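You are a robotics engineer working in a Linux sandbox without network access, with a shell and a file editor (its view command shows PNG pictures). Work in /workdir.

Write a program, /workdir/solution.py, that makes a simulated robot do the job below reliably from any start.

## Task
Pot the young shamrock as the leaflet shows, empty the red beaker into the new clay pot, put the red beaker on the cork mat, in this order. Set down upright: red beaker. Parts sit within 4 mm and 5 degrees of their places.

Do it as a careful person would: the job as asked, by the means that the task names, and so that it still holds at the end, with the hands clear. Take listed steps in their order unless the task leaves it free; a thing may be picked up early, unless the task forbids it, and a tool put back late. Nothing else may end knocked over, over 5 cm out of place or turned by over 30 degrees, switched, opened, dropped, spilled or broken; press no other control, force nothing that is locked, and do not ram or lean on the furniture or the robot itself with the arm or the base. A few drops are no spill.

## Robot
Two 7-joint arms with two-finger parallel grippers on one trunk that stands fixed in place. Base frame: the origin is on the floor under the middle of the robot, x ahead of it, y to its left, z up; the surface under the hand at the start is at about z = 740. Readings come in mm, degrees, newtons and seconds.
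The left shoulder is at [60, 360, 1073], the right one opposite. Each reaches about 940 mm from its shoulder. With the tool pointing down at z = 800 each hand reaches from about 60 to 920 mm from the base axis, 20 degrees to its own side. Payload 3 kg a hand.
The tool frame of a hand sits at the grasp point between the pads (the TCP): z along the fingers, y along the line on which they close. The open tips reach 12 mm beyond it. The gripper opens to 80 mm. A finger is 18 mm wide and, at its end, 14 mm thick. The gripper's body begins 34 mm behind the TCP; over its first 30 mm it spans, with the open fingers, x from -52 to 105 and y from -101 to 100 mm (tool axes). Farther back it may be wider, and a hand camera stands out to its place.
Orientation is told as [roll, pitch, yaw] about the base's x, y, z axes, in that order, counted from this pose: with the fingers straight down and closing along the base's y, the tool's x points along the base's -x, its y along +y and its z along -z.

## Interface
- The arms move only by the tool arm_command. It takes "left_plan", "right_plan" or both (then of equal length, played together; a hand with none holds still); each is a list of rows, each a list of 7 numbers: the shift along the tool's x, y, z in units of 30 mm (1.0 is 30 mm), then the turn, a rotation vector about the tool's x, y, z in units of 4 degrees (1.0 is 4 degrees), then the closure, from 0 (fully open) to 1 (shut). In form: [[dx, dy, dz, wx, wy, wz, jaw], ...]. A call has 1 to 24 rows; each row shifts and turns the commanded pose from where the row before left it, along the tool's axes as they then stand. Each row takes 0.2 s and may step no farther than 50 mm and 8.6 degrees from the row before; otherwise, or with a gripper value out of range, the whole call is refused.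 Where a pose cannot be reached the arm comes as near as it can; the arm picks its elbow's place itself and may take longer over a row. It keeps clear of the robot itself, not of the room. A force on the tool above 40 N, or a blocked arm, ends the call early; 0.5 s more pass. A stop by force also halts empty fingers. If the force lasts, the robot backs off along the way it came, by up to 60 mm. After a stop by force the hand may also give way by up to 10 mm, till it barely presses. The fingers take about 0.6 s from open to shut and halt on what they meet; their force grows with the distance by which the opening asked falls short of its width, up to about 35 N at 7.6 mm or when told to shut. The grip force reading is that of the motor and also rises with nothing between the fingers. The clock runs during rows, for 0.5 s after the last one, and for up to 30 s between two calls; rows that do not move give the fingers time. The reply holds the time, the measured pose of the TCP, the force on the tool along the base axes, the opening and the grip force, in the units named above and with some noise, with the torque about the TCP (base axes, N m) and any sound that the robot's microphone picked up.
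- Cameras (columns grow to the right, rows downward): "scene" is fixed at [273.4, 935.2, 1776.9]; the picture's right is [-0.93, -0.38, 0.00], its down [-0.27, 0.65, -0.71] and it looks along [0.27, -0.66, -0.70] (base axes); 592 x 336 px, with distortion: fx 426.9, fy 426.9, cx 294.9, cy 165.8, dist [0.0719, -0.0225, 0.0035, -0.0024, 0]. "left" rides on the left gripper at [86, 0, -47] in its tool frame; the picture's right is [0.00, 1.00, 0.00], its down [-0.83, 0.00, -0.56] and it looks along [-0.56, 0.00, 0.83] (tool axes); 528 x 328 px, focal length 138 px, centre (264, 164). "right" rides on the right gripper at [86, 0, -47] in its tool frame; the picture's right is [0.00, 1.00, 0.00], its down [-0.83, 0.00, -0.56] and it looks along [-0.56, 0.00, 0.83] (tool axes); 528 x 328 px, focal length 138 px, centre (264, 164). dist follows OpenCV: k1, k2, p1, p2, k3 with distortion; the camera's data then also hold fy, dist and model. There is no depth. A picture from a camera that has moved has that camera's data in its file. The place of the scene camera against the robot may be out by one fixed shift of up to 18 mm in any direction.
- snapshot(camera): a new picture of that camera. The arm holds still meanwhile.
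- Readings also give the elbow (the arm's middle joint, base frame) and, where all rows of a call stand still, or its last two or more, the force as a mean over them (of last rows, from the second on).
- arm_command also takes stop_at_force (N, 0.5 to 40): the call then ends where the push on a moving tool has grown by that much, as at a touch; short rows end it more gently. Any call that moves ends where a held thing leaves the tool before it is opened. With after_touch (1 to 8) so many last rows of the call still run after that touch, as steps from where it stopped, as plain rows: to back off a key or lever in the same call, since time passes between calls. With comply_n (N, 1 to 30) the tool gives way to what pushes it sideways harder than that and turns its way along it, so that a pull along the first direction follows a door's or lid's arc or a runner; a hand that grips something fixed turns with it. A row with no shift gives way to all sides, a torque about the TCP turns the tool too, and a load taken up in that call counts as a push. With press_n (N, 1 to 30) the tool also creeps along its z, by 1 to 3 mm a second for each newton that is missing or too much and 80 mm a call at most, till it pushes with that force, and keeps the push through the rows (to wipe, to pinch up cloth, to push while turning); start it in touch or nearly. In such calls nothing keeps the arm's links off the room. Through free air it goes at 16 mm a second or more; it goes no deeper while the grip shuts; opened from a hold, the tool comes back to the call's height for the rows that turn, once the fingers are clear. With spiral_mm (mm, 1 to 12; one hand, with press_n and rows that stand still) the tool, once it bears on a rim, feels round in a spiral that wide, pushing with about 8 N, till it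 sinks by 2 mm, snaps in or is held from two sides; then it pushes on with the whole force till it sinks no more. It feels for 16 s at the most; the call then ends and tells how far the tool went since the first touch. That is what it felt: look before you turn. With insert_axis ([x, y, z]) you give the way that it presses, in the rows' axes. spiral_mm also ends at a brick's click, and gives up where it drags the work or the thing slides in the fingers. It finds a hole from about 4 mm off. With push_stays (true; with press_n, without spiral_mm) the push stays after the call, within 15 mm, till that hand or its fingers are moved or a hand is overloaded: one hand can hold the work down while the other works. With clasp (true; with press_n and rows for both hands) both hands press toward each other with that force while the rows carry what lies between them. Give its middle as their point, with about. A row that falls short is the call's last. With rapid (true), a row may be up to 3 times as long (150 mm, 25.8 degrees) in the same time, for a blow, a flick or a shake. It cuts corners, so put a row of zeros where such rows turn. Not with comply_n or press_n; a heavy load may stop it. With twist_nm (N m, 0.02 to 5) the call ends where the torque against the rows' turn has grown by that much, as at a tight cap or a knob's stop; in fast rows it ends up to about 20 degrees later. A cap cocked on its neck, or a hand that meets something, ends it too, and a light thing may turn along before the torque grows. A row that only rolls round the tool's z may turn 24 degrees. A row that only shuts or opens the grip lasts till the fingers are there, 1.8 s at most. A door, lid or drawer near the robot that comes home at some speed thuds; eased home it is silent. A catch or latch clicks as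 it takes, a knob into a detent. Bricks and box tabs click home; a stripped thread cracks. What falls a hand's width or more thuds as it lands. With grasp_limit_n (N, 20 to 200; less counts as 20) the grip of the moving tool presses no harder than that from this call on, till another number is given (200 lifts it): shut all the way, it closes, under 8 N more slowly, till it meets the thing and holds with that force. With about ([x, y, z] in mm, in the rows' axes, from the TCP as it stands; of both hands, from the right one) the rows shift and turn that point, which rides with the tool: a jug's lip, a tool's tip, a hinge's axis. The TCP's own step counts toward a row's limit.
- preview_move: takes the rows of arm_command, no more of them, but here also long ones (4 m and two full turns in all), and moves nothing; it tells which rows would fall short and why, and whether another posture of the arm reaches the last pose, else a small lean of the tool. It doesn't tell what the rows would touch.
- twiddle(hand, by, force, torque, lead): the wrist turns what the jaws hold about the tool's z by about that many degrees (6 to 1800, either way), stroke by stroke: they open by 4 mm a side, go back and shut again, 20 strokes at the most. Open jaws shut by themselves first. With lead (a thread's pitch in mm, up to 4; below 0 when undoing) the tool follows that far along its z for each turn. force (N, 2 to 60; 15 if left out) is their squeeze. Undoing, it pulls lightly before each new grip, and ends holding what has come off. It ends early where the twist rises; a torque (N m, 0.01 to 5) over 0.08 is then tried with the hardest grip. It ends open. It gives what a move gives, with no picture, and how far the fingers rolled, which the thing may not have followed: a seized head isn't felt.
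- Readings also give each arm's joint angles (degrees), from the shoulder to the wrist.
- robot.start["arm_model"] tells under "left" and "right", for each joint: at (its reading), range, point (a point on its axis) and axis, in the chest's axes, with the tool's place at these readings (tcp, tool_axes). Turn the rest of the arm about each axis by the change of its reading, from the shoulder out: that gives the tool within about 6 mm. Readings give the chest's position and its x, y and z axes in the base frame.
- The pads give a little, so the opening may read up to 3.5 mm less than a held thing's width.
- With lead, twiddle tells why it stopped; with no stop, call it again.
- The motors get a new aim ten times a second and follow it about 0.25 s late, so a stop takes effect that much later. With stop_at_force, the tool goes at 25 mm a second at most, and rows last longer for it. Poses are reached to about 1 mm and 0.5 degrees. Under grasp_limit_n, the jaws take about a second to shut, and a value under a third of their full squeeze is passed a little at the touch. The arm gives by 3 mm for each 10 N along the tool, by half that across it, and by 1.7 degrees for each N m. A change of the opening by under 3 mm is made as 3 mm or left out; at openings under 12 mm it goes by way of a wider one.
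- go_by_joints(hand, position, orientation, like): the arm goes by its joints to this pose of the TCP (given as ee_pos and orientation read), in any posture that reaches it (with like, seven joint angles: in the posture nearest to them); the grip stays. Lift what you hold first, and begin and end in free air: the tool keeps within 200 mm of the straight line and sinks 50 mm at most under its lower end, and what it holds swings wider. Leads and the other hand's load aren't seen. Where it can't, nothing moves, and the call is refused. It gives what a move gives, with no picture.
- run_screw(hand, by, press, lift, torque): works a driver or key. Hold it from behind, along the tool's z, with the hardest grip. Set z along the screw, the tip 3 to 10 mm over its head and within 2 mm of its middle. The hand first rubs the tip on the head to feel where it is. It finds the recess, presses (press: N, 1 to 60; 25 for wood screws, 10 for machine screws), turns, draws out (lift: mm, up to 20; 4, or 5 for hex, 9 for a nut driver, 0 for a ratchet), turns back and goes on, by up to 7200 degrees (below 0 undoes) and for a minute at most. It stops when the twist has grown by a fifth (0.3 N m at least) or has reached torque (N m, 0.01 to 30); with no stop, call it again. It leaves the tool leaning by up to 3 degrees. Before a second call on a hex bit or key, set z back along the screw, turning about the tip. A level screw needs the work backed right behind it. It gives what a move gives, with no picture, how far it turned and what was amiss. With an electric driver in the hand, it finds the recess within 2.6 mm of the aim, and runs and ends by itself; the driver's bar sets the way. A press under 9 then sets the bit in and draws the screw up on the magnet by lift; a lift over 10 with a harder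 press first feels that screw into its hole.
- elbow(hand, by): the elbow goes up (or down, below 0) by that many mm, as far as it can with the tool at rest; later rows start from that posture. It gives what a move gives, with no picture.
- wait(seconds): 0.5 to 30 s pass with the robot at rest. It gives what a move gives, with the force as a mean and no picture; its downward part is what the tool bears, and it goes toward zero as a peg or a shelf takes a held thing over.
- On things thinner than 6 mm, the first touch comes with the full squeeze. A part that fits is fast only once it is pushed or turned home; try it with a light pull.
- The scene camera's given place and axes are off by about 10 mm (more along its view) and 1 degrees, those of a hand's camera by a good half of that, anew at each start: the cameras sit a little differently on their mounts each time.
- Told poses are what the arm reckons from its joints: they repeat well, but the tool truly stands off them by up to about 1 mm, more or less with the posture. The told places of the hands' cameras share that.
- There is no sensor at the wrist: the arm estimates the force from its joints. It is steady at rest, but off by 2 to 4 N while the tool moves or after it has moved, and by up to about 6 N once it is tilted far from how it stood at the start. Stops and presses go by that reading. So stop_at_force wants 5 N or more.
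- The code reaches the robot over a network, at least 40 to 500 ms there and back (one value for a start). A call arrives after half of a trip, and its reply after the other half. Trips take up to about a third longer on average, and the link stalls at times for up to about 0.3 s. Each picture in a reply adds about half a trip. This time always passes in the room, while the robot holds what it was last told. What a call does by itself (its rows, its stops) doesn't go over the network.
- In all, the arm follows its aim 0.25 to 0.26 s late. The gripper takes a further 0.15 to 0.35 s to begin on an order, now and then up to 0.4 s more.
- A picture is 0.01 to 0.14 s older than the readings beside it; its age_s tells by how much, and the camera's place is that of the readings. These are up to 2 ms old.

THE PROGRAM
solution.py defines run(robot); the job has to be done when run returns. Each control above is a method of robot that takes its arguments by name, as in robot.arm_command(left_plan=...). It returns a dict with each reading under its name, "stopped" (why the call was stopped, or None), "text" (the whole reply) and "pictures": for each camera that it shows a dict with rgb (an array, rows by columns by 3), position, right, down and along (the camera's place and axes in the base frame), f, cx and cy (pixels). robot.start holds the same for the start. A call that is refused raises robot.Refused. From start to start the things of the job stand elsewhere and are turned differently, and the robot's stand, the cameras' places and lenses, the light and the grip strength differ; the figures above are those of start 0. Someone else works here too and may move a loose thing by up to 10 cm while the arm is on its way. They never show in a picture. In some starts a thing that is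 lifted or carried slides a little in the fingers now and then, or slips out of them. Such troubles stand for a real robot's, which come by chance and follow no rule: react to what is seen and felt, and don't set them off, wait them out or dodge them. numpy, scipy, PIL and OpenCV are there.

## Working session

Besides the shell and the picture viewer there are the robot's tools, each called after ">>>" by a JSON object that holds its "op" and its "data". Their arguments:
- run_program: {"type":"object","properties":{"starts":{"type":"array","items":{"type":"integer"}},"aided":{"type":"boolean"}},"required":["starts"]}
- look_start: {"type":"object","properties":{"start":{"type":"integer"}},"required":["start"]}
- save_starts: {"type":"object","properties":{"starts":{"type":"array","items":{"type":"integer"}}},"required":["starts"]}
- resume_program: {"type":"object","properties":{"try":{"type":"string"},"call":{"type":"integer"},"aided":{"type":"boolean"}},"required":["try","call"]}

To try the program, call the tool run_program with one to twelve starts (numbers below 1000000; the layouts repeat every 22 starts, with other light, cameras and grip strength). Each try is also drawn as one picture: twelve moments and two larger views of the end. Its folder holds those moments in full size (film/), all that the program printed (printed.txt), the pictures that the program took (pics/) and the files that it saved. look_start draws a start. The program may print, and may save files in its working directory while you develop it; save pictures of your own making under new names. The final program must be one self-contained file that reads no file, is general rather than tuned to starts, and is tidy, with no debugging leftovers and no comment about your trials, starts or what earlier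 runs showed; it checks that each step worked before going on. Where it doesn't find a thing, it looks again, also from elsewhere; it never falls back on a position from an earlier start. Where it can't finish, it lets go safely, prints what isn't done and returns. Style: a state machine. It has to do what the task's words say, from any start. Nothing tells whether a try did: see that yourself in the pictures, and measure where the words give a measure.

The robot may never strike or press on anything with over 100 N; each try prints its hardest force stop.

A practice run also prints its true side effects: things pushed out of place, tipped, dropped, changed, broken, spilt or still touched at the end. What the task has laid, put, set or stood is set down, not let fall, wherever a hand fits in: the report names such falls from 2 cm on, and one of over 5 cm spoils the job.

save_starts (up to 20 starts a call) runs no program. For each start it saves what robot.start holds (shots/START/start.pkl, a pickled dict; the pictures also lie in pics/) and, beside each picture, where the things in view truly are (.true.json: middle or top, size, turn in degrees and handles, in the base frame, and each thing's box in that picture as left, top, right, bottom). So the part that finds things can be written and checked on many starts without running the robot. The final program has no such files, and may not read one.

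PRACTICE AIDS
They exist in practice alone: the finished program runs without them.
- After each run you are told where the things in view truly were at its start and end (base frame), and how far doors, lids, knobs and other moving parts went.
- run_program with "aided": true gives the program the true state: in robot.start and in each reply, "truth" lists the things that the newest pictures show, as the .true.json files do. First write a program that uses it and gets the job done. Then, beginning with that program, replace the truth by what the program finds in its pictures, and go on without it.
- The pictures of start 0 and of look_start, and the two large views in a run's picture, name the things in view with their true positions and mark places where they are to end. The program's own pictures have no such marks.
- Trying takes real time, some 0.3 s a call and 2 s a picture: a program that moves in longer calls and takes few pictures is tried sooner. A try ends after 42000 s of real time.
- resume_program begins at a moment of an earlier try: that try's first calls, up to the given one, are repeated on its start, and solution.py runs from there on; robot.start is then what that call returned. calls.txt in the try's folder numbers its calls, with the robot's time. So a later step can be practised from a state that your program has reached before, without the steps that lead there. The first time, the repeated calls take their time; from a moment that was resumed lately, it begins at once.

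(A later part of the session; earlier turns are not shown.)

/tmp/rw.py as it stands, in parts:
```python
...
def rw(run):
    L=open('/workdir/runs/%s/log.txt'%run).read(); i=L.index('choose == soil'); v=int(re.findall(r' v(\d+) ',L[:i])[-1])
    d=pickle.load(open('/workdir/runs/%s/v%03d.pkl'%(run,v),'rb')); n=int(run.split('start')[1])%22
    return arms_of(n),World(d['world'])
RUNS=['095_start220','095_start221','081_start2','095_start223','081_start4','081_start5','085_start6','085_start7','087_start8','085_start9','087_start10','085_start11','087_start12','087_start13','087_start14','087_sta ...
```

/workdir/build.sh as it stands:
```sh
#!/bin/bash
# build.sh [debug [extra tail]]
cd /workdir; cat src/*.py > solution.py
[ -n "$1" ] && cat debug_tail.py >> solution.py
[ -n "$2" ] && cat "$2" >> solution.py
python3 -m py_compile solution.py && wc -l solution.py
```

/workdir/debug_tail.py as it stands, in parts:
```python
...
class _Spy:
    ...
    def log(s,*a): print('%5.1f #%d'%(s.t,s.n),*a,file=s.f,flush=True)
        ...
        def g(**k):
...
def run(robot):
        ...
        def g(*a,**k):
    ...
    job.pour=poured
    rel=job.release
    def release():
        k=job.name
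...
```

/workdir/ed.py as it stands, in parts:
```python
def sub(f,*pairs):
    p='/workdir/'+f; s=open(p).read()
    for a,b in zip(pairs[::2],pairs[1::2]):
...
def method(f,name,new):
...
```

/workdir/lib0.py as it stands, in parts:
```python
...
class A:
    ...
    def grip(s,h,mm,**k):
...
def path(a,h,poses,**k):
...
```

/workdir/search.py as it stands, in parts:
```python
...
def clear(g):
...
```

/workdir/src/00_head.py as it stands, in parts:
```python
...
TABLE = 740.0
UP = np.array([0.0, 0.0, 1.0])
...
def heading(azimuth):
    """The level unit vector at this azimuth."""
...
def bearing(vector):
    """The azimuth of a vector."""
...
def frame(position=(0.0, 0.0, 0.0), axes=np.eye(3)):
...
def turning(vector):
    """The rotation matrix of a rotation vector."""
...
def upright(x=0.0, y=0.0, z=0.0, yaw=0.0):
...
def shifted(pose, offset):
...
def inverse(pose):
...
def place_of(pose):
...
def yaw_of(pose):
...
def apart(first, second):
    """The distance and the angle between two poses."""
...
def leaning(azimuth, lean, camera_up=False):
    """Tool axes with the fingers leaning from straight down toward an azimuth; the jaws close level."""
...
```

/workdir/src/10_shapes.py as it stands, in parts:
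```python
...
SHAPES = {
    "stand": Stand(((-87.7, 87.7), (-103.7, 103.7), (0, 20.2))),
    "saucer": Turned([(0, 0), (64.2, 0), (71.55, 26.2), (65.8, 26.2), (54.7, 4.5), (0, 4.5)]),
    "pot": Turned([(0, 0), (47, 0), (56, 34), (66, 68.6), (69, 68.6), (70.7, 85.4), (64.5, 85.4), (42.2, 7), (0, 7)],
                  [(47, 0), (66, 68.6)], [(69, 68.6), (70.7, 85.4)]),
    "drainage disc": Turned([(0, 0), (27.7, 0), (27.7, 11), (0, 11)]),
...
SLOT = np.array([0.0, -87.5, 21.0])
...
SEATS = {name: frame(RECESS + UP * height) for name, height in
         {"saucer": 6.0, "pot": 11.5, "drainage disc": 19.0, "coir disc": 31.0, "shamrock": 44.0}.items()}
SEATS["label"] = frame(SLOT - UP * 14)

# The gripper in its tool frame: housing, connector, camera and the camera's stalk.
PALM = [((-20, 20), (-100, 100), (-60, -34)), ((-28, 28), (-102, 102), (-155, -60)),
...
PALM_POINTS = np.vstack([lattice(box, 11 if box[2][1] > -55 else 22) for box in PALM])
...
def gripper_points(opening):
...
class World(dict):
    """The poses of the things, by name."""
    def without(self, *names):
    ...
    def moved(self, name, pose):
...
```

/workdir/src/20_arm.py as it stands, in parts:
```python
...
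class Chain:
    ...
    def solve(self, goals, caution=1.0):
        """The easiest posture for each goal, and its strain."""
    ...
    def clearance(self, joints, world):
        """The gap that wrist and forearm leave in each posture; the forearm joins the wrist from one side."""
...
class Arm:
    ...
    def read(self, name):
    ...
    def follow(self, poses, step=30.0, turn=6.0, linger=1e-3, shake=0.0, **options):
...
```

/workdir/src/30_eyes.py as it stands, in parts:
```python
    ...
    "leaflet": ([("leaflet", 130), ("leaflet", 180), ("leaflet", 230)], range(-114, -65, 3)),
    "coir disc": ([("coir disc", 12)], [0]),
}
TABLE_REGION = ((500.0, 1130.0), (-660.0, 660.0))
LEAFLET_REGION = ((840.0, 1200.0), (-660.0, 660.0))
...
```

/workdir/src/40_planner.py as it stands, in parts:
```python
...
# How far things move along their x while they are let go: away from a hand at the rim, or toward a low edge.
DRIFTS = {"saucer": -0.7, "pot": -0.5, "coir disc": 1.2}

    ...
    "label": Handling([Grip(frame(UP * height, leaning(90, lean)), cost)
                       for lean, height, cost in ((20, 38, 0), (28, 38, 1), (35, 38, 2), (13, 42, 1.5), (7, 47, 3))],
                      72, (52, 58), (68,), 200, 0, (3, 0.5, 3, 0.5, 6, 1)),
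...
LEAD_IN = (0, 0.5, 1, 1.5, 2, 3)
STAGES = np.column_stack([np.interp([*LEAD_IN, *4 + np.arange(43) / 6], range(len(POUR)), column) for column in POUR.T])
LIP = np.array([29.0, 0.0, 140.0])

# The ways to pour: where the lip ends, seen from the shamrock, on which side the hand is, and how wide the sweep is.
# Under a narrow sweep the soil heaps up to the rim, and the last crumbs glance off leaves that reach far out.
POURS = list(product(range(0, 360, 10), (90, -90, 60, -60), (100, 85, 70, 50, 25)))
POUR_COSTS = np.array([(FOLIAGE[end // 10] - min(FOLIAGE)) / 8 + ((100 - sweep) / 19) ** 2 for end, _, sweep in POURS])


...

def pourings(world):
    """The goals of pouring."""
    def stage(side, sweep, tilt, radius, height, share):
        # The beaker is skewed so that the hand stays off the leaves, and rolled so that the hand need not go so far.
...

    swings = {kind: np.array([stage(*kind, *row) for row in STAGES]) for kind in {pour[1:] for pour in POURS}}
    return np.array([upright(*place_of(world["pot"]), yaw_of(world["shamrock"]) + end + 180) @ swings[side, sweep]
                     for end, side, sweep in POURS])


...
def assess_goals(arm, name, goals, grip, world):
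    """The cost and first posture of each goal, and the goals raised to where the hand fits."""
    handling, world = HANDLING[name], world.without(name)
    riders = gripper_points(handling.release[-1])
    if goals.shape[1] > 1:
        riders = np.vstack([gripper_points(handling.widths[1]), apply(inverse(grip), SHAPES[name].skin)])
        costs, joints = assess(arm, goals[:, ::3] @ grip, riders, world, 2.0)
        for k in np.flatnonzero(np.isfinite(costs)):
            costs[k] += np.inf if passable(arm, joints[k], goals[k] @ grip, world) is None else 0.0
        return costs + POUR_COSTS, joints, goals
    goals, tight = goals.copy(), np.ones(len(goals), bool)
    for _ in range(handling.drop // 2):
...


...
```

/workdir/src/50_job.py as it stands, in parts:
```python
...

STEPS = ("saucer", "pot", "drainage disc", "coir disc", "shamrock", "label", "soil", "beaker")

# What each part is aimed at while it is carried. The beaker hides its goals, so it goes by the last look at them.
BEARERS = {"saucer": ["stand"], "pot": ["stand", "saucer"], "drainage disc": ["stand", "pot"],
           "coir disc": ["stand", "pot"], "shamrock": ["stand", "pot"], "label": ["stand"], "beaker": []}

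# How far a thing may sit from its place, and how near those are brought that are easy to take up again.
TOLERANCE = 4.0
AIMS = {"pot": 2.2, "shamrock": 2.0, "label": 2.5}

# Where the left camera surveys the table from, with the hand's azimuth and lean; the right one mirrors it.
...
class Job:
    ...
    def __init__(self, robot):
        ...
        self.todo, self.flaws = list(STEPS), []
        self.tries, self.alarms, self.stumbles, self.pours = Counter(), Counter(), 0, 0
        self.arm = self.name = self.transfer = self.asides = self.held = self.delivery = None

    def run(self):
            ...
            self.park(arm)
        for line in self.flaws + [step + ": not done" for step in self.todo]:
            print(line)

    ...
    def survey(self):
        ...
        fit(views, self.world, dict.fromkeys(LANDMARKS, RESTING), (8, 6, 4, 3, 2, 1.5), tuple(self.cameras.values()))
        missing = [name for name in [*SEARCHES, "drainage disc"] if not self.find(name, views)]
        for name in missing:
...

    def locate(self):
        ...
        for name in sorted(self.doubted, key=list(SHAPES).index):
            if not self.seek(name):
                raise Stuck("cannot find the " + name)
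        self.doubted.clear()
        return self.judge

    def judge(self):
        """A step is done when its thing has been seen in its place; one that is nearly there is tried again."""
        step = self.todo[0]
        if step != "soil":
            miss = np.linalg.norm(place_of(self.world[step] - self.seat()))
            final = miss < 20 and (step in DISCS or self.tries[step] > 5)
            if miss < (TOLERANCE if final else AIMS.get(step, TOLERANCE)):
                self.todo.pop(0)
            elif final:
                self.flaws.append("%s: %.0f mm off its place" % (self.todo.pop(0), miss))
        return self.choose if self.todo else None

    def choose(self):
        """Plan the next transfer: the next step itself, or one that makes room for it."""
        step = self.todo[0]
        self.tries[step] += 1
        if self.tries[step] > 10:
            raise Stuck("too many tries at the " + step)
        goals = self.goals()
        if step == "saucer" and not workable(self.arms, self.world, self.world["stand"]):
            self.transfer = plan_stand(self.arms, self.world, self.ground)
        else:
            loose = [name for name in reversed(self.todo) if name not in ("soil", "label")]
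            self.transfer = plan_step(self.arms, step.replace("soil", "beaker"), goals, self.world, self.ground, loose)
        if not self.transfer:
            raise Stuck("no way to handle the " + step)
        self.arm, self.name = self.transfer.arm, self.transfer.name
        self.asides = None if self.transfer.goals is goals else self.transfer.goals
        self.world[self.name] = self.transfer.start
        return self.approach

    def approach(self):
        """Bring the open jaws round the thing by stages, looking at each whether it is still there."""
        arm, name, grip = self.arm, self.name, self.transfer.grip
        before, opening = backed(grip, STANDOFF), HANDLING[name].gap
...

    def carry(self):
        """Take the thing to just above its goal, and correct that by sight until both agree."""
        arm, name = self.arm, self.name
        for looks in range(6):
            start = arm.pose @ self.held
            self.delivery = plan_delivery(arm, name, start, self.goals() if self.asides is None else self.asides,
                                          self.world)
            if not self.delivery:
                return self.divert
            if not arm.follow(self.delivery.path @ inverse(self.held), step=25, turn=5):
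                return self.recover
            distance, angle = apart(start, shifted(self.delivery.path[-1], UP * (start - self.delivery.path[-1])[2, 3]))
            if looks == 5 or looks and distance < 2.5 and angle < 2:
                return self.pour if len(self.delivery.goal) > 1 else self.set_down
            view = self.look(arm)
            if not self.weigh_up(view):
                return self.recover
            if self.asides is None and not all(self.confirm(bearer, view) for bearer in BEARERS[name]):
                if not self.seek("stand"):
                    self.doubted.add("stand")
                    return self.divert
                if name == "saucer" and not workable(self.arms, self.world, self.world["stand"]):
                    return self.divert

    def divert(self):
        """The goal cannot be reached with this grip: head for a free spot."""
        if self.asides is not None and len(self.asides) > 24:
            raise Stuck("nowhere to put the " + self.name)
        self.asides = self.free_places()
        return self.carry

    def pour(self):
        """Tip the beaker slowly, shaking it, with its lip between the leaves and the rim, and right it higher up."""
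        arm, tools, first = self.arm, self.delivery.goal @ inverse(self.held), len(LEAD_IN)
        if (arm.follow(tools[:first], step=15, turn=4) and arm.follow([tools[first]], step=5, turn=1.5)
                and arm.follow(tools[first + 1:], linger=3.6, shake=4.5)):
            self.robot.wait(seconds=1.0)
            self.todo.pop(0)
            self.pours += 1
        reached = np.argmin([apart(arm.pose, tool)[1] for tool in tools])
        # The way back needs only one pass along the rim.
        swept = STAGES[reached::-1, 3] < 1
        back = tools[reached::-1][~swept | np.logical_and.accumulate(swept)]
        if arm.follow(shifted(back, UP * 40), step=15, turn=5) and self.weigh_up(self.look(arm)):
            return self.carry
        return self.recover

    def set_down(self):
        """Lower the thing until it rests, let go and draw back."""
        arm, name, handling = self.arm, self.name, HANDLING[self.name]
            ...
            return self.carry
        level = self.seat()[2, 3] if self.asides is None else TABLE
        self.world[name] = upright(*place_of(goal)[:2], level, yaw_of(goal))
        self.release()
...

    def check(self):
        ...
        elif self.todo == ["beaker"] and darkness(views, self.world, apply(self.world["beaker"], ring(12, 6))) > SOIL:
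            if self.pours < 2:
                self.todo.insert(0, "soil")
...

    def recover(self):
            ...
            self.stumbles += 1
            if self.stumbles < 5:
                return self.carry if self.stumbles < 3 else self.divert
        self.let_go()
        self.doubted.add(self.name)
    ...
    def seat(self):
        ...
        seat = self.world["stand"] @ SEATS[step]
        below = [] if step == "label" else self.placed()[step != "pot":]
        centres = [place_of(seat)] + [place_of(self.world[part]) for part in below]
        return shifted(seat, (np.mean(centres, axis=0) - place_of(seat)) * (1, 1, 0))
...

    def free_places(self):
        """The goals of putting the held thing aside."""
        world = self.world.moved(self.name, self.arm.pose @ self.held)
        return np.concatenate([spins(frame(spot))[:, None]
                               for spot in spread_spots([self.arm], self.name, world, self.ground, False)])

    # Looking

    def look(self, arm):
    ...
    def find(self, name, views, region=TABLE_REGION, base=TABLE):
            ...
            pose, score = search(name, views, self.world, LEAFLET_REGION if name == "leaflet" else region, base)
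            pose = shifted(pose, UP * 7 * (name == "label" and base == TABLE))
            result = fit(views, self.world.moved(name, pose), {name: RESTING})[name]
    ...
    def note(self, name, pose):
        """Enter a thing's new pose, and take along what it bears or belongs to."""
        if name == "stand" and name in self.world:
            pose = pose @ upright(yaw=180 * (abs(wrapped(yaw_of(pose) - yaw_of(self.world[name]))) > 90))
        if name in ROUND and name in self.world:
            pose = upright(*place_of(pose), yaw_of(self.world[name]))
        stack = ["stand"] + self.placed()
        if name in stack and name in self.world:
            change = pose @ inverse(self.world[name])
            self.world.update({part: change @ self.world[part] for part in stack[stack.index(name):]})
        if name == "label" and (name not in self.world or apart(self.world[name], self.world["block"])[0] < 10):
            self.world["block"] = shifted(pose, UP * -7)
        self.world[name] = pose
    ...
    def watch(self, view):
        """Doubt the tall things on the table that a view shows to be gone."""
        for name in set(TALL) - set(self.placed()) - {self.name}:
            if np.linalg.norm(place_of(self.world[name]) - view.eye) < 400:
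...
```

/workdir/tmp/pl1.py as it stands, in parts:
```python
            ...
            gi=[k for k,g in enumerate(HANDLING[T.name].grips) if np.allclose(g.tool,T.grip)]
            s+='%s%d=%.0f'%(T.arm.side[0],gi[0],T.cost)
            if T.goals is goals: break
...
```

```bash
cd /workdir; cat ed.py; mkdir -p tmp/bak105; cp src/*.py tmp/bak105/
cat > /tmp/e.py <<'E'
import sys; sys.path.insert(0,'/workdir')
from ed import *
sub('src/40_planner.py',
'''DRIFTS = {"saucer": -0.7, "pot": -0.5, "coir disc": 1.2}''',
'''DRIFTS = {"saucer": -0.7, "pot": -0.5, "drainage disc": -0.3, "coir disc": 1.7}''',
'''for lean, height, cost in ((20, 38, 0), (28, 38, 1), (35, 38, 2), (13, 42, 1.5), (7, 47, 3))],''',
'''for lean, height, cost in ((20, 38, 0), (28, 38, 1), (35, 38, 2), (13, 42, 1.5), (7, 47, 3),
                                                  (25, 47, 3))],''',
'''STAGES = np.column_stack([np.interp([*LEAD_IN, *4 + np.arange(43) / 6], range(len(POUR)), column) for column in POUR.T])
LIP = np.array([29.0, 0.0, 140.0])
''','''STAGES = np.transpose([np.interp([*LEAD_IN, *4 + np.arange(43) / 6], range(len(POUR)), column) for column in POUR.T])
LIP = np.array([29.0, 0.0, 140.0])

# One heap would reach the rim, so the soil goes to two places. The stages at which the flow starts, the lip is
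# midway in its sweep, and half of the soil is out.
FLOW, MIDWAY, HALF = (len(LEAD_IN) + count for count in (6, 9, 18))
''',
'''# Under a narrow sweep the soil heaps up to the rim, and the last crumbs glance off leaves that reach far out.
POURS = list(product(range(0, 360, 10), (90, -90, 60, -60), (100, 85, 70, 50, 25)))
POUR_COSTS = np.array([(FOLIAGE[end // 10] - min(FOLIAGE)) / 8 + ((100 - sweep) / 19) ** 2 for end, _, sweep in POURS])
''','''# The best come first: a narrow sweep makes a high heap, and the last crumbs glance off leaves that reach far out.
POURS = sorted(product(range(0, 360, 10), (90, -90, 60, -60), (65, 48, 30)),
               key=lambda pour: FOLIAGE[pour[0] // 10] - pour[2] / 2)

# The label's stem as a poker: how far it leans, and its end's distance from the middle of a disc that it touches.
POKER_LEAN, POKER_OFFSET = 25.0, 32.5
''',
'''def pourings(world):
    """The goals of pouring."""
''','''def nudgings(disc, seat):
    """The goals of pushing a disc in the pot to its seat with the label's stem, which gets deeper than a finger."""
    goals = []
    for skew in (0, 15, -15, 30, -30):
        line = upright(*place_of(disc), bearing(place_of(seat - disc)) - 90 + skew)
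        way = place_of(inverse(line) @ seat)[1]
        goals.append([line @ frame((0, along - POKER_OFFSET, 6), turning((-POKER_LEAN, 0, 0)))
                      for along in (max(-1.5, way - 6.5), way)])
    return np.array(goals)


def pourings(world, earlier=None):
    """The goals of pouring, well away from an earlier one."""
''',
'''    return np.array([upright(*place_of(world["pot"]), yaw_of(world["shamrock"]) + end + 180) @ swings[side, sweep]
                     for end, side, sweep in POURS])
''','''    goals = np.array([upright(*place_of(world["pot"]), yaw_of(world["shamrock"]) + end + 180) @ swings[side, sweep]
                      for end, side, sweep in POURS])
    return goals if earlier is None else goals[np.linalg.norm(place_of(goals - earlier)[:, MIDWAY], axis=1) > 295]
''',
'''        costs, joints = assess(arm, goals[:, ::3] @ grip, riders, world, 2.0)
''','''        costs, joints = assess(arm, goals[:, ::3] @ grip, riders, world.without(*DISCS), 1.8)
''',
'''        return costs + POUR_COSTS, joints, goals
''','''        return costs + np.linspace(0, 6, len(goals)), joints, goals
''',
'''    """The cost and first posture of each goal, and the goals raised to where the hand fits."""
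''','''    """The cost and first posture of each goal, and the goals raised to where the hand fits.

    Goals of several poses come in the order of their merit.
    """
''')
sub('src/50_job.py',
'''"label", "soil", "beaker")
''','''"label", "soil", "soil", "beaker")
''',
'''"shamrock": ["stand", "pot"], "label": ["stand"], "beaker": []}''','''"shamrock": ["stand", "pot"], "label": ["stand"], "soil": [], "beaker": []}''',
'''# How far a thing may sit from its place, and how near those are brought that are easy to take up again.
TOLERANCE = 4.0
AIMS = {"pot": 2.2, "shamrock": 2.0, "label": 2.5}
''','''# How far a thing may sit from its place, how near those are brought that can be corrected, and in how many tries.
TOLERANCE, NEARLY, PATIENCE = 4.0, 20.0, 6
AIMS = {"pot": 2.2, "drainage disc": 2.4, "coir disc": 2.4, "shamrock": 2.0, "label": 2.5}
''',
'''self.tries, self.alarms, self.stumbles, self.pours = Counter(), Counter(), 0, 0''','''self.tries, self.alarms, self.stumbles, self.pours = Counter(), Counter(), 0, []''',
'''[step + ": not done" for step in self.todo]''','''[step + ": not done" for step in dict.fromkeys(self.todo)]''',
'''            if not self.seek(name):
                raise Stuck("cannot find the " + name)
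        self.doubted.clear()
''','''            if not (name in DISCS and self.examine(name, "stand") or self.seek(name)):
                raise Stuck("cannot find the " + name)
        self.doubted.clear()
''',
'''            if self.pours < 2:''','''            if len(self.pours) < 3:''',
'''        level = self.seat()[2, 3] if self.asides is None else TABLE
''','''        level = (self.seat() if self.asides is None else self.asides[0, 0])[2, 3]
''',
'''            if self.stumbles < 5:
                return self.carry if self.stumbles < 3 else self.divert
''','''            if self.stumbles < 6:
                return self.carry if self.stumbles < 3 else self.divert
''')
method('src/50_job.py','judge','''    def judge(self):
        """A step is done when its thing has been seen in its place; one that is nearly there is tried again."""
        step, miss = self.todo[0], self.miss()
        final = miss < NEARLY and self.tries[step] >= PATIENCE
        if miss < (TOLERANCE if final else AIMS.get(step, TOLERANCE)):
            self.todo.pop(0)
        elif final:
            self.flaws.append("%s: %.0f mm off its place" % (self.todo.pop(0), miss))
        return self.choose if self.todo else None
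''')
method('src/50_job.py','choose','''    def choose(self):
        """Plan the next transfer: the next step itself, or one that makes room for it."""
        step = self.todo[0]
        self.tries[step] += 1
        if self.tries[step] > 2 * PATIENCE:
            raise Stuck("too many tries at the " + step)
        name, goals = self.task()
        if step == "saucer" and not workable(self.arms, self.world, self.world["stand"]):
            self.transfer = plan_stand(self.arms, self.world, self.ground)
        else:
            loose = [thing for thing in reversed(self.todo) if thing not in ("soil", "label")]
            self.transfer = plan_step(self.arms, name, goals, self.world, self.ground, loose)
        if not self.transfer:
            if self.miss() > NEARLY:
                raise Stuck("no way to handle the " + step)
            self.tries[step] = PATIENCE
            return self.judge
        self.arm, self.name = self.transfer.arm, self.transfer.name
        self.asides = None if self.transfer.goals is goals else self.transfer.goals
        self.world[self.name] = self.transfer.start
        return self.approach
''')
method('src/50_job.py','carry','''    def carry(self):
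        """Take the thing to just above its goal, and correct that by sight until both agree."""
        arm, name = self.arm, self.name
        bearers = BEARERS[self.todo[0]] if self.asides is None else ["block"] * (name == "label")
        for looks in range(6):
            start = arm.pose @ self.held
            goals = self.task()[1] if self.asides is None else self.asides
            self.delivery = plan_delivery(arm, name, start, goals, self.world)
            if not self.delivery:
                return self.divert
            if not arm.follow(self.delivery.path @ inverse(self.held), step=25, turn=5):
                return self.recover
            end = self.delivery.path[-1]
            distance, angle = apart(start, shifted(end, UP * (start - end)[2, 3]))
            if looks == 5 or looks and distance < 2.5 and angle < 2:
                return self.set_down if goals.shape[1] == 1 else self.pour if name == "beaker" else self.nudge
            view = self.look(arm)
            if not self.weigh_up(view):
                return self.recover
            if not all(self.confirm(bearer, view) for bearer in bearers):
                if not self.seek(bearers[0]):
                    self.doubted.add(bearers[0])
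                    return self.divert
                if "block" in bearers or name == "saucer" and not workable(self.arms, self.world, self.world["stand"]):
                    return self.divert
''')
method('src/50_job.py','divert','''    def divert(self):
        """Head for a free spot: the thing has served its turn, or its goal cannot be reached with this grip."""
        self.stumbles += 1
        if self.stumbles > 6:
            raise Stuck("nowhere to put the " + self.name)
        self.asides = self.free_places()
        return self.carry

    def nudge(self):
        """Lower the label's stem behind a disc, push, and draw back the same way."""
        arm = self.arm
        above, behind, home = np.array([self.delivery.path[-1], *self.delivery.goal]) @ inverse(self.held)
        if arm.follow([behind], step=5, stop_at_force=TOUCH):
            arm.follow([home], step=1)
            arm.follow([behind], step=2)
        self.doubted.add(self.todo[0])
        return self.divert if arm.follow([above], step=10) else self.recover
''')
method('src/50_job.py','pour','''    def pour(self):
        """Tip the beaker slowly, shaking it, with its lip between the leaves and the rim, and right it again."""
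        arm, tools, first = self.arm, self.delivery.goal @ inverse(self.held), len(LEAD_IN)
        halfway = self.todo[1] == "soil"
        if (arm.follow(tools[:first], step=15, turn=4) and arm.follow([tools[first]], step=5, turn=1.5)
                and arm.follow(tools[first + 1:HALF + 1 if halfway else None], linger=3.6, shake=4.5)):
            self.robot.wait(seconds=1.0)
            self.todo.pop(0)
            self.pours.append(self.delivery.goal)
        reached = np.argmin([apart(arm.pose, tool)[1] for tool in tools])
        # The way back needs only one pass along the rim. An empty beaker takes it higher up, clear of the heap.
        swept = STAGES[reached::-1, 3] < 1
        back = shifted(tools[reached::-1][~swept | np.logical_and.accumulate(swept)], UP * 40 * (self.todo[0] != "soil"))
        if (arm.follow(back[:-first], step=8, turn=3) and arm.follow(back[-first:], step=15, turn=4)
                and self.weigh_up(self.look(arm))):
            return self.carry
        return self.recover
''')
method('src/50_job.py','goals','''    def miss(self):
        """How far the thing of the present step is from its place."""
        step = self.todo[0]
        return np.inf if step == "soil" else np.linalg.norm(place_of(self.world[step] - self.seat()))

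    def task(self):
        """The thing to take in hand for the present step, and its goals."""
        step = self.todo[0]
        if step == "soil":
            return "beaker", pourings(self.world, *self.pours[-1:])
        if step in DISCS and self.miss() < NEARLY:
            return "label", nudgings(self.world[step], self.seat())
        return step, seatings(step, self.seat())
''')
method('src/50_job.py','free_places','''    def free_places(self):
        """The goals of putting the held thing aside; the label stands only in its block."""
        if self.name == "label":
            return placings("label", shifted(self.world["block"], UP * LABEL_RISE))
        world = self.world.moved(self.name, self.arm.pose @ self.held)
        return np.concatenate([spins(frame(spot))[:, None]
                               for spot in spread_spots([self.arm], self.name, world, self.ground, False)])
''')
sub('src/50_job.py','pose = shifted(pose, UP * 7 * (name == "label" and base == TABLE))','pose = shifted(pose, UP * LABEL_RISE * (name == "label" and base == TABLE))',
'self.world["block"] = shifted(pose, UP * -7)','self.world["block"] = shifted(pose, UP * -LABEL_RISE)',
'''        if name == "stand" and name in self.world:
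''','''        if name in ("stand", "block") and name in self.world:
''',
'''[name for name in [*SEARCHES, "drainage disc"] if not self.find(name, views)]''','''[name for name in [*SEARCHES, "drainage disc"] if name != "block" and not self.find(name, views)]''')
sub('src/10_shapes.py','''SEATS["label"] = frame(SLOT - UP * 14)
''','''SEATS["label"] = frame(SLOT - UP * 14)
LABEL_RISE = 7.0
''')
sub('src/30_eyes.py','''    "coir disc": ([("coir disc", 12)], [0]),
''','''    "coir disc": ([("coir disc", 12)], [0]),
    "block": ([("block", 21)], range(0, 180, 8)),
''')
E
python3 /tmp/e.py && ./build.sh
```

```text
def sub(f,*pairs):
    p='/workdir/'+f; s=open(p).read()
    for a,b in zip(pairs[::2],pairs[1::2]):
        assert s.count(a)==1,(s.count(a),a[:80]); s=s.replace(a,b)
    open(p,'w').write(s)
def method(f,name,new):
    import re
    p='/workdir/'+f; s=open(p).read()
    m=list(re.finditer(r'^( *)def %s\(.*?(?=^\1(?:def |@|# |class |[A-Z_]+ = )|^\S|\Z)'%name,s,re.S|re.M)); assert len(m)==1,(name,len(m))
    old=m[0].group(0); tail=old[len(old.rstrip('\n')):]
    open(p,'w').write(s[:m[0].start()]+(new.strip('\n')+tail if new else '')+s[m[0].end():])
1656 solution.py
```

```bash
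cd /workdir; cat > /tmp/e.py <<'E'
import sys; sys.path.insert(0,'/workdir')
from ed import *
sub('src/50_job.py',
'''        back = shifted(tools[reached::-1][~swept | np.logical_and.accumulate(swept)], UP * 40 * (self.todo[0] != "soil"))
        if (arm.follow(back[:-first], step=8, turn=3) and arm.follow(back[-first:], step=15, turn=4)
                and self.weigh_up(self.look(arm))):
''','''        back = tools[reached::-1][~swept | np.logical_and.accumulate(swept)]
        rise = 0 if self.todo[0] == "soil" else 40
        if arm.follow(shifted(back, UP * rise), step=10, turn=3.5) and self.weigh_up(self.look(arm)):
''',
'''        stack = ["stand"] + self.placed()
        if name in stack and name in self.world:
            change = pose @ inverse(self.world[name])
''','''        if name in self.world and "stand" in self.world and name in (stack := self.stack()):
            change = pose @ inverse(self.world[name])
''',
'''        below = [] if step == "label" else self.placed()[step != "pot":]
''','''        below = [] if step == "label" else STEPS[step != "pot":STEPS.index(step)]
''',
'''set(TALL) - set(self.placed()) - {self.name}''','''set(TALL) - set(self.stack()) - {self.name}''')
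method('src/50_job.py','placed','''    def stack(self):
        """The stand and the parts that it bears, from the bottom up."""
        return ["stand"] + [part for part, seat in SEATS.items()
                            if part in self.world and apart(self.world[part], self.world["stand"] @ seat)[0] < NEARLY]
''')
sub('debug_tail.py',"    rel=job.release\n","""    nud=job.nudge
    def nudged():
        k=job.todo[0]; a=S.miss(k); g=job.delivery.goal; r=nud(); S.log('NUDGE',k,a,'>',S.miss(k),'way %.1f az %.0f'%(apart(*g)[0],bearing(place_of(g[1]-g[0]))-S.T['stand']['yaw']),nm(r),S.miss('pot')); return r
    job.nudge=nudged
    rel=job.release
""")
E
python3 /tmp/e.py && ./build.sh && grep -n "placed()" src/*.py; cat > /tmp/pn.py <<'E'
# nudge feasibility and two-place pours on the real worlds
exec(open('/tmp/rw.py').read())
def rw2(run,step):
    L=open('/workdir/runs/%s/log.txt'%run).read(); i=L.index('choose == '+step); v=int(re.findall(r' v(\d+) ',L[:i])[-1])
    return World(pickle.load(open('/workdir/runs/%s/v%03d.pkl'%(run,v),'rb'))['world'])
for r in RUNS[int(sys.argv[1])::2]:
    arms,D=rw(r); s=r+' '; t0=time.time()
    for disc,step in (('drainage disc','coir'),('coir disc','shamrock')):
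        W=rw2(r,step); seat=frame(place_of(W['pot'])*(1,1,0)+UP*W[disc][2,3]); s+=disc[0]+': '
        for az,m in ((0,3),(60,5),(120,7),(180,4),(240,6),(300,9)):
            W[disc]=shifted(seat,m*heading(az)); T=plan_transfer(arms,'label',nudgings(W[disc],seat),W)
            s+='%s%d=%.0f '%(T.arm.side[0],[np.allclose(g.tool,T.grip) for g in HANDLING['label'].grips].index(True),T.cost) if T else '-- '
    print(s,'%.0fs'%(time.time()-t0),flush=True)
E
python3 /tmp/pn.py 0 > /tmp/o0 2>&1 & python3 /tmp/pn.py 1 > /tmp/o1 2>&1; wait; cat /tmp/o0 /tmp/o1
```

```text
1657 solution.py
095_start220 d: -- -- -- -- -- -- c: r4=12 r4=18 -- -- -- r4=13  2s
081_start2 d: -- -- -- -- -- -- c: l3=9 r4=16 -- -- l4=12 --  3s
081_start4 d: -- -- -- -- -- -- c: r4=10 l5=10 r4=10 r4=10 l5=10 r4=9  4s
085_start6 d: -- -- -- -- -- -- c: -- -- -- -- -- --  1s
087_start8 d: -- -- -- -- -- -- c: r4=12 r4=14 r4=11 r4=11 r4=10 r4=11  3s
087_start10 d: -- -- -- -- -- -- c: -- -- -- -- -- --  0s
087_start12 d: -- -- -- -- -- -- c: r4=9 r4=13 r4=10 r4=13 r4=12 r4=9  4s
087_start14 d: -- -- -- -- -- -- c: r4=9 r4=15 r4=10 r5=12 r5=12 r4=10  2s
095_start236 d: -- -- -- -- -- -- c: r4=10 r4=14 r4=11 -- -- r4=10  1s
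068_start18 d: -- -- -- -- -- -- c: -- -- -- -- -- --  0s
068_start20 d: -- -- -- -- -- -- c: l5=10 l5=10 l5=10 l5=9 l5=9 --  2s
095_start221 d: -- -- -- -- -- -- c: r4=11 r4=19 -- -- -- --  2s
095_start223 d: -- -- -- -- -- -- c: r4=10 l5=11 l5=11 l5=10 l5=10 r4=11  3s
081_start5 d: -- -- -- -- -- -- c: r4=11 r4=19 -- -- -- --  2s
085_start7 d: -- -- -- -- -- -- c: r4=13 r4=18 -- -- -- --  3s
085_start9 d: -- -- -- -- -- -- c: r4=11 l5=12 r4=11 r4=11 r4=11 r4=10  3s
085_start11 d: -- -- -- -- -- -- c: r4=11 r4=18 -- -- -- --  2s
087_start13 d: -- -- -- -- -- -- c: r4=12 r4=15 r4=16 -- -- r4=12  2s
087_start15 d: -- -- -- -- -- -- c: r4=10 r4=18 -- -- -- r4=14  2s
068_start17 d: -- -- -- -- -- -- c: r4=10 r4=16 r4=14 r5=15 r5=15 r4=12  3s
095_start239 d: -- -- -- -- -- -- c: l3=9 l5=11 l5=10 l5=10 l4=9 --  3s
095_start241 d: -- -- -- -- -- -- c: r4=11 r4=16 r4=10 -- -- r4=11  2s
```

```bash
cd /workdir; cat > /tmp/pn2.py <<'E'
exec(open('/tmp/rw.py').read())
arms,D=rw('087_start8'); arm=arms[1]
for d in range(740,830,10):
    T=frame(arm.chain.shoulder*(1,1,0)+heading(20)*d+UP*805,leaning(20,0)); q,s=arm.chain.solve(T[None]); q2,s2=arm.chain.solve(T[None],0.3); print(d,np.degrees(q[0]).round(),s.round(1),s2.round(1))
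for n,r in enumerate(RUNS):
    arms,D=rw(r); W=full(n); p=place_of(W['stand']@SEATS['pot']); print(n,[round(np.linalg.norm((p-a.chain.shoulder)[:2])) for a in arms],'now',[round(np.linalg.norm((place_of(D['pot'])-a.chain.shoulder)[:2])) for a in arms],'label',[round(np.linalg.norm((place_of(W['label'])-a.chain.shoulder)[:2])) for a in arms],round(yaw_of(W['label'])))
W=World(pot=frame((0,0,751.5))); 
for disc,z in (('drainage',759),('coir',771)):
  for m in (3,5,7):
    g=nudgings(frame((m,0,z)),frame((0,0,z)))[0,0]
    for k,G in enumerate(HANDLING['label'].grips):
        T=g@G.tool
        print(disc,m,k,'stem %.1f fingers %.1f palm %.1f'%(W.clearance(g[None],SHAPES['label'].skin)[0],W.clearance(T[None],gripper_points(58)[len(PALM_POINTS):])[0],W.clearance(T[None],PALM_POINTS)[0]),place_of(T).round()) if k>2 else 0
E
python3 /tmp/pn2.py
```

```text
740 [20. 54. -0. 76.  0. 50. -0.] [0.3] [0.3]
750 [20. 56. -0. 72.  0. 52. -0.] [0.4] [0.4]
760 [20. 58. -0. 67.  0. 54. -0.] [0.4] [0.4]
770 [20. 61. -0. 63.  0. 57. -0.] [0.5] [0.5]
780 [20. 64. -0. 57.  0. 59. -0.] [0.6] [0.6]
790 [20. 68. -0. 50.  0. 62. -0.] [0.9] [0.9]
800 [20. 73. -0. 40.  0. 67. -0.] [3.5] [3.5]
810 [20. 76. -0. 34.  0. 70. -0.] [inf] [inf]
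820 [20. 79. -0. 29.  0. 72. -0.] [inf] [inf]
0 [867, 809] now [866, 808] label [775, 578] -66
1 [876, 828] now [876, 829] label [816, 588] -104
2 [789, 832] now [792, 833] label [711, 631] -109
3 [775, 794] now [774, 794] label [751, 618] -100
4 [704, 752] now [703, 752] label [752, 605] -99
5 [895, 830] now [895, 830] label [775, 588] -100
6 [874, 746] now [878, 751] label [813, 541] -67
7 [820, 837] now [819, 834] label [720, 615] -112
8 [740, 665] now [739, 663] label [831, 558] -98
9 [643, 670] now [642, 669] label [754, 589] -101
10 [883, 801] now [883, 801] label [738, 649] -95
11 [879, 828] now [879, 827] label [767, 591] -115
12 [733, 765] now [710, 760] label [808, 654] -85
13 [927, 784] now [928, 786] label [847, 551] -100
14 [828, 787] now [829, 786] label [860, 642] -119
15 [888, 814] now [888, 814] label [745, 590] -70
16 [887, 781] now [886, 781] label [880, 584] -118
17 [820, 799] now [820, 800] label [786, 593] -111
18 [984, 773] now [986, 773] label [838, 591] -90
19 [773, 815] now [773, 813] label [702, 628] -73
20 [774, 790] now [738, 769] label [763, 608] -67
21 [839, 776] now [837, 774] label [812, 588] -63
drainage 3 3 stem 4.3 fingers -1.0 palm -2.0 [ 19.  -0. 803.]
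drainage 3 4 stem 4.3 fingers 1.5 palm -1.0 [ 17.  -0. 808.]
drainage 3 5 stem 4.3 fingers 0.5 palm 4.5 [ 17.  -0. 808.]
drainage 5 3 stem 2.5 fingers -2.5 palm -2.0 [ 21.  -0. 803.]
drainage 5 4 stem 2.5 fingers 0.5 palm -1.5 [ 19.  -0. 808.]
drainage 5 5 stem 2.5 fingers -1.0 palm 4.5 [ 19.  -0. 808.]
drainage 7 3 stem 2.5 fingers -2.5 palm -2.0 [ 21.  -0. 803.]
drainage 7 4 stem 2.5 fingers 0.5 palm -1.5 [ 19.  -0. 808.]
drainage 7 5 stem 2.5 fingers -1.0 palm 4.5 [ 19.  -0. 808.]
coir 3 3 stem 7.6 fingers 2.5 palm 7.0 [ 19.  -0. 815.]
coir 3 4 stem 7.6 fingers 4.7 palm 9.0 [ 17.  -0. 820.]
coir 3 5 stem 7.6 fingers 3.5 palm 16.5 [ 17.  -0. 820.]
coir 5 3 stem 5.7 fingers 1.1 palm 7.0 [ 21.  -0. 815.]
coir 5 4 stem 5.7 fingers 3.8 palm 9.0 [ 19.  -0. 820.]
coir 5 5 stem 5.7 fingers 2.5 palm 16.5 [ 19.  -0. 820.]
coir 7 3 stem 5.7 fingers 1.1 palm 7.0 [ 21.  -0. 815.]
coir 7 4 stem 5.7 fingers 3.8 palm 9.0 [ 19.  -0. 820.]
coir 7 5 stem 5.7 fingers 2.5 palm 16.5 [ 19.  -0. 820.]
```

```bash
cd /workdir; cat > /tmp/pn3.py <<'E'
exec(open('/tmp/rw.py').read())
W=World(pot=frame((0,0,751.5))); F=gripper_points(58)[len(PALM_POINTS):]
for tip in (22,26,30,34,38):
  POKER_LEAN=tip; POKER_OFFSET=27.7+2/np.cos(np.radians(tip))+5*np.tan(np.radians(tip))
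  gs=nudgings(frame((6,0,759)),frame((0,0,759)))[0]; print('tip',tip,'offset %.1f'%POKER_OFFSET,'stem %.1f'%W.clearance(gs[:1],SHAPES['label'].skin)[0])
  for H in (45,47,49):
    print('  H',H,*['%d:%.1f/%.1f'%(lean,W.clearance(gs@frame(UP*H,leaning(90,lean)),F).min(),W.clearance(gs@frame(UP*H,leaning(90,lean)),PALM_POINTS).min()) for lean in (7,13,20,24,28,32,36,42)])
E
python3 /tmp/pn3.py
```

```text
tip 22 offset 31.9 stem 2.7
  H 45 7:-1.6/-2.1 13:-1.5/-0.5 20:-2.1/3.0 24:-2.7/3.0 28:-3.4/1.5 32:-3.2/-1.0 36:-4.0/-2.2 42:-3.0/-2.7
  H 47 7:-0.5/-1.5 13:-0.5/2.0 20:-1.0/5.0 24:-1.8/5.0 28:-2.9/3.5 32:-3.5/1.5 36:-3.6/-1.0 42:-3.0/-1.8
  H 49 7:0.5/1.0 13:1.0/4.0 20:-0.5/6.5 24:-1.1/6.5 28:-2.0/5.0 32:-2.5/3.5 36:-3.4/1.5 42:-4.0/-2.0
tip 26 offset 32.4 stem 2.5
  H 45 7:-1.0/-2.1 13:-0.7/-1.5 20:-1.0/-0.5 24:-1.5/1.5 28:-2.1/1.5 32:-2.7/-0.5 36:-3.4/-1.5 42:-3.5/-3.5
  H 47 7:0.5/-1.5 13:0.5/-1.5 20:0.5/2.0 24:-0.5/3.5 28:-1.0/3.5 32:-1.8/2.0 36:-2.5/0.5 42:-2.9/-3.0
  H 49 7:1.5/-1.1 13:1.6/0.5 20:1.5/4.0 24:1.0/5.5 28:-0.5/5.5 32:-1.0/4.0 36:-1.5/2.0 42:-2.9/-1.5
tip 30 offset 32.9 stem 2.5
  H 45 7:0.5/-2.0 13:0.5/-2.0 20:0.7/-2.0 24:-0.5/-2.0 28:-1.0/0.5 32:-1.5/0.5 36:-2.1/-2.0 42:-3.0/-2.5
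  H 47 7:1.1/-2.0 13:1.4/-2.0 20:1.6/-2.0 24:1.0/0.5 28:0.5/2.0 32:-0.5/2.0 36:-1.4/0.5 42:-2.1/-2.5
  H 49 7:2.7/-1.8 13:2.2/-0.5 20:2.1/0.5 24:2.0/2.0 28:1.4/3.5 32:0.7/3.5 36:-0.5/2.0 42:-1.1/-1.0
tip 34 offset 33.5 stem 2.0
  H 45 7:1.0/-3.0 13:1.1/-2.0 20:1.1/-2.0 24:0.7/-2.0 28:0.5/-2.2 32:-0.5/-2.0 36:-1.0/-2.0 42:-2.0/-3.4
  H 47 7:2.0/-3.5 13:2.0/-2.0 20:2.1/-2.1 24:1.6/-2.0 28:1.5/-2.0 32:1.0/-0.5 36:0.5/-0.5 42:-1.0/-2.5
  H 49 7:2.9/-3.5 13:2.9/-1.5 20:3.0/-1.5 24:2.5/-1.5 28:2.5/0.5 32:1.8/2.0 36:1.0/2.0 42:0.5/-1.0
tip 38 offset 34.1 stem 1.0
  H 45 7:1.5/-4.0 13:1.4/-3.6 20:1.5/-2.0 24:1.6/-2.0 28:1.1/-2.0 32:0.5/-2.1 36:0.5/-2.5 42:-1.1/-2.5
  H 47 7:1.5/-3.5 13:2.5/-3.5 20:2.7/-2.1 24:2.2/-2.2 28:2.0/-2.0 32:1.5/-2.2 36:1.4/-2.0 42:-0.5/-3.0
  H 49 7:2.0/-3.6 13:2.5/-3.8 20:3.4/-1.5 24:3.2/-1.5 28:3.0/-2.0 32:2.2/-1.5 36:2.1/-0.5 42:1.0/-1.5
```

```bash
cd /workdir; cat > /tmp/e.py <<'E'
import sys; sys.path.insert(0,'/workdir')
from ed import *
sub('src/40_planner.py',
'''                                                  (25, 47, 3))],
                      72, (52, 58),''','''                                                  (19, 48, 3), (28, 48, 3))],
                      72, (52, 57),''',
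'''
# The label's stem as a poker: how far it leans, and its end's distance from the middle of a disc that it touches.
POKER_LEAN, POKER_OFFSET = 25.0, 32.5
''','',
'world.without(*DISCS), 1.8)','world.without(*DISCS), 1.0)')
method('src/40_planner.py','nudgings','''def nudgings(name, disc, seat):
    """The goals of pushing a disc in the pot to its seat with the label's stem, which gets deeper than a finger."""
    goals = []
    for skew, lean in product((0, 15, -15, 30, -30), (28, 24, 32)):
        line = upright(*place_of(disc), bearing(place_of(seat - disc)) - 90 + skew)
        way = place_of(inverse(line) @ seat)[1]
        # The stem's face meets the disc's upper edge 5 mm above the stem's end.
        touch = frame((0, -SHAPES[name].radius, SHAPES[name].height), turning((-lean, 0, 0))) @ frame((0, -2, -5))
        goals.append([line @ shifted(touch, (0, along, 0)) for along in (max(-1.0, way - 6.0), way)])
    return np.array(goals)
''')
sub('src/50_job.py','nudgings(self.world[step], self.seat())','nudgings(step, self.world[step], self.seat())')
E
python3 /tmp/e.py && ./build.sh; sed -i 's/nudgings(W\[disc\]/nudgings(disc,W[disc]/' /tmp/pn.py; python3 /tmp/pn.py 0 > /tmp/o0 2>&1 & python3 /tmp/pn.py 1 > /tmp/o1 2>&1; wait; cat /tmp/o0 /tmp/o1
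```

```text
1655 solution.py
095_start220 d: -- -- -- -- -- -- c: r4=11 r4=14 r4=17 -- -- r4=12  2s
081_start2 d: l5=12 l5=12 l5=12 l5=12 l5=12 -- c: l3=9 l3=10 l5=11 l5=11 l3=9 l5=16  7s
081_start4 d: l5=10 l5=9 l5=9 l5=9 l5=9 l6=16 c: l0=8 l0=7 l0=7 l0=7 l0=7 r4=9  8s
085_start6 d: -- -- -- -- -- -- c: -- -- -- -- -- --  2s
087_start8 d: -- -- -- -- -- -- c: r4=12 -- r4=11 r4=10 r4=10 r4=10  19s
087_start10 d: -- -- -- -- -- -- c: -- -- -- -- -- --  0s
087_start12 d: -- -- -- -- -- -- c: r4=9 -- r4=9 r3=9 r3=10 r4=9  20s
087_start14 d: r5=12 r5=17 r5=11 r5=12 r5=13 r5=12 c: r3=9 r4=12 r3=9 r5=11 r0=11 r3=10  5s
095_start236 d: -- -- -- -- -- -- c: r4=10 r4=12 r4=11 r3=18 r3=14 r4=10  2s
068_start18 d: -- -- -- -- -- -- c: -- -- -- -- -- --  0s
068_start20 d: l6=11 l5=10 l5=9 l5=9 l5=9 l6=15 c: l0=8 l0=8 l0=7 l0=7 l0=6 l6=13  7s
095_start221 d: -- -- -- -- -- -- c: r4=10 r4=15 -- -- -- r4=16  2s
095_start223 d: l5=11 l5=11 l5=10 l5=10 l5=10 r5=15 c: r4=9 l0=8 l0=8 l0=8 l0=8 r4=11  9s
081_start5 d: -- -- -- -- -- -- c: r4=10 r4=15 -- -- -- r4=16  2s
085_start7 d: -- -- -- -- -- -- c: r4=11 r4=16 -- -- -- --  7s
085_start9 d: l5=11 l5=11 l5=10 l5=11 l5=11 l5=15 c: l0=9 l0=9 l0=8 l0=8 l0=9 r4=10  7s
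085_start11 d: -- -- -- -- -- -- c: r4=10 r4=14 -- -- -- r4=16  3s
087_start13 d: -- -- -- -- -- -- c: r4=11 r4=14 r4=14 -- r4=18 r4=11  2s
087_start15 d: -- -- -- -- -- -- c: r4=10 r4=14 r4=17 -- -- r4=12  2s
068_start17 d: r5=15 r5=21 r5=16 r6=16 r6=17 r5=16 c: r4=10 r4=13 r4=13 r6=15 r6=16 r4=11  6s
095_start239 d: l5=11 l5=10 l5=10 l5=10 l5=10 l6=17 c: l0=8 l0=9 l0=8 l0=8 l0=8 l4=12  7s
095_start241 d: -- -- -- -- -- -- c: r4=11 r4=12 r4=10 -- r4=15 r4=10  2s
```

```bash
cd /workdir; cat > /tmp/pn4.py <<'E'
exec(open('/tmp/pn.py').read().split('for r in RUNS')[0])
for r in ('085_start6','087_start8','087_start10','087_start12','095_start236','068_start18','087_start13','095_start241'):
    arms,D=rw(r); W=rw2(r,'coir'); disc='drainage disc'; seat=frame(place_of(W['pot'])*(1,1,0)+UP*W[disc][2,3]); a=arms[1]
    f=lambda W:' '.join('%4.0f'%assess_picks(a,'label',W['label'][None],g.tool,W)[0][0] for g in HANDLING['label'].grips)
    print(r,'z',W[disc][2,3],W['pot'][2,3],'pick',f(W),'| free',f(W.without('beaker','shamrock','coir disc')))
    for az in (0,90,180,270):
        W[disc]=shifted(seat,4*heading(az)); G=nudgings(disc,W[disc],seat)
        print('   ',az,' '.join('%4.0f'%assess_goals(a,'label',G,g.tool,W)[0].min() for g in HANDLING['label'].grips[4:]),end='')
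    print()
E
python3 /tmp/pn4.py
```

```text
085_start6 z 759.0 751.5 pick  inf  inf  inf  inf  inf  inf  inf | free  inf  inf  inf  inf  inf  inf  inf
    0  inf    3    3    90  inf    3    4    180  inf    3    3    270  inf    3    3
087_start8 z 759.0 751.5 pick  inf  inf  inf  inf    3  inf  inf | free  inf  inf  inf  inf    3  inf  inf
    0  inf    3    3    90  inf    4    5    180  inf    3    3    270  inf    3    3
087_start10 z 758.9999999999999 751.4999999999999 pick  inf  inf  inf  inf  inf  inf  inf | free    4  inf  inf    2    1    3  inf
    0  inf    4    7    90  inf    5  inf    180  inf  inf    4    270  inf    9    5
087_start12 z 759.0 751.5 pick  inf  inf  inf    3    1  inf  inf | free  inf  inf  inf    3    1  inf  inf
    0  inf    3    3    90  inf    5    6    180  inf    3    3    270  inf    3    3
095_start236 z 759.0 751.5 pick  inf  inf  inf    5    2  inf  inf | free  inf  inf  inf    4    2  inf  inf
    0  inf    3    4    90  inf    4    5    180  inf    4    3    270  inf    3    3
068_start18 z 759.0 751.5 pick  inf  inf  inf  inf  inf  inf  inf | free  inf  inf  inf  inf    2  inf  inf
    0  inf    3    4    90  inf    3    4    180  inf    4    3    270  inf    3    3
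087_start13 z 759.0 751.5 pick  inf  inf  inf  inf    4  inf  inf | free  inf  inf  inf  inf    4  inf  inf
    0  inf    3    4    90  inf    4    4    180  inf    4    3    270  inf    4    3
095_start241 z 759.0 751.5 pick  inf  inf  inf  inf    2  inf  inf | free  inf  inf  inf  inf    2  inf  inf
    0  inf    3    4    90  inf    4    5    180  inf    4    3    270  inf    3    3
```

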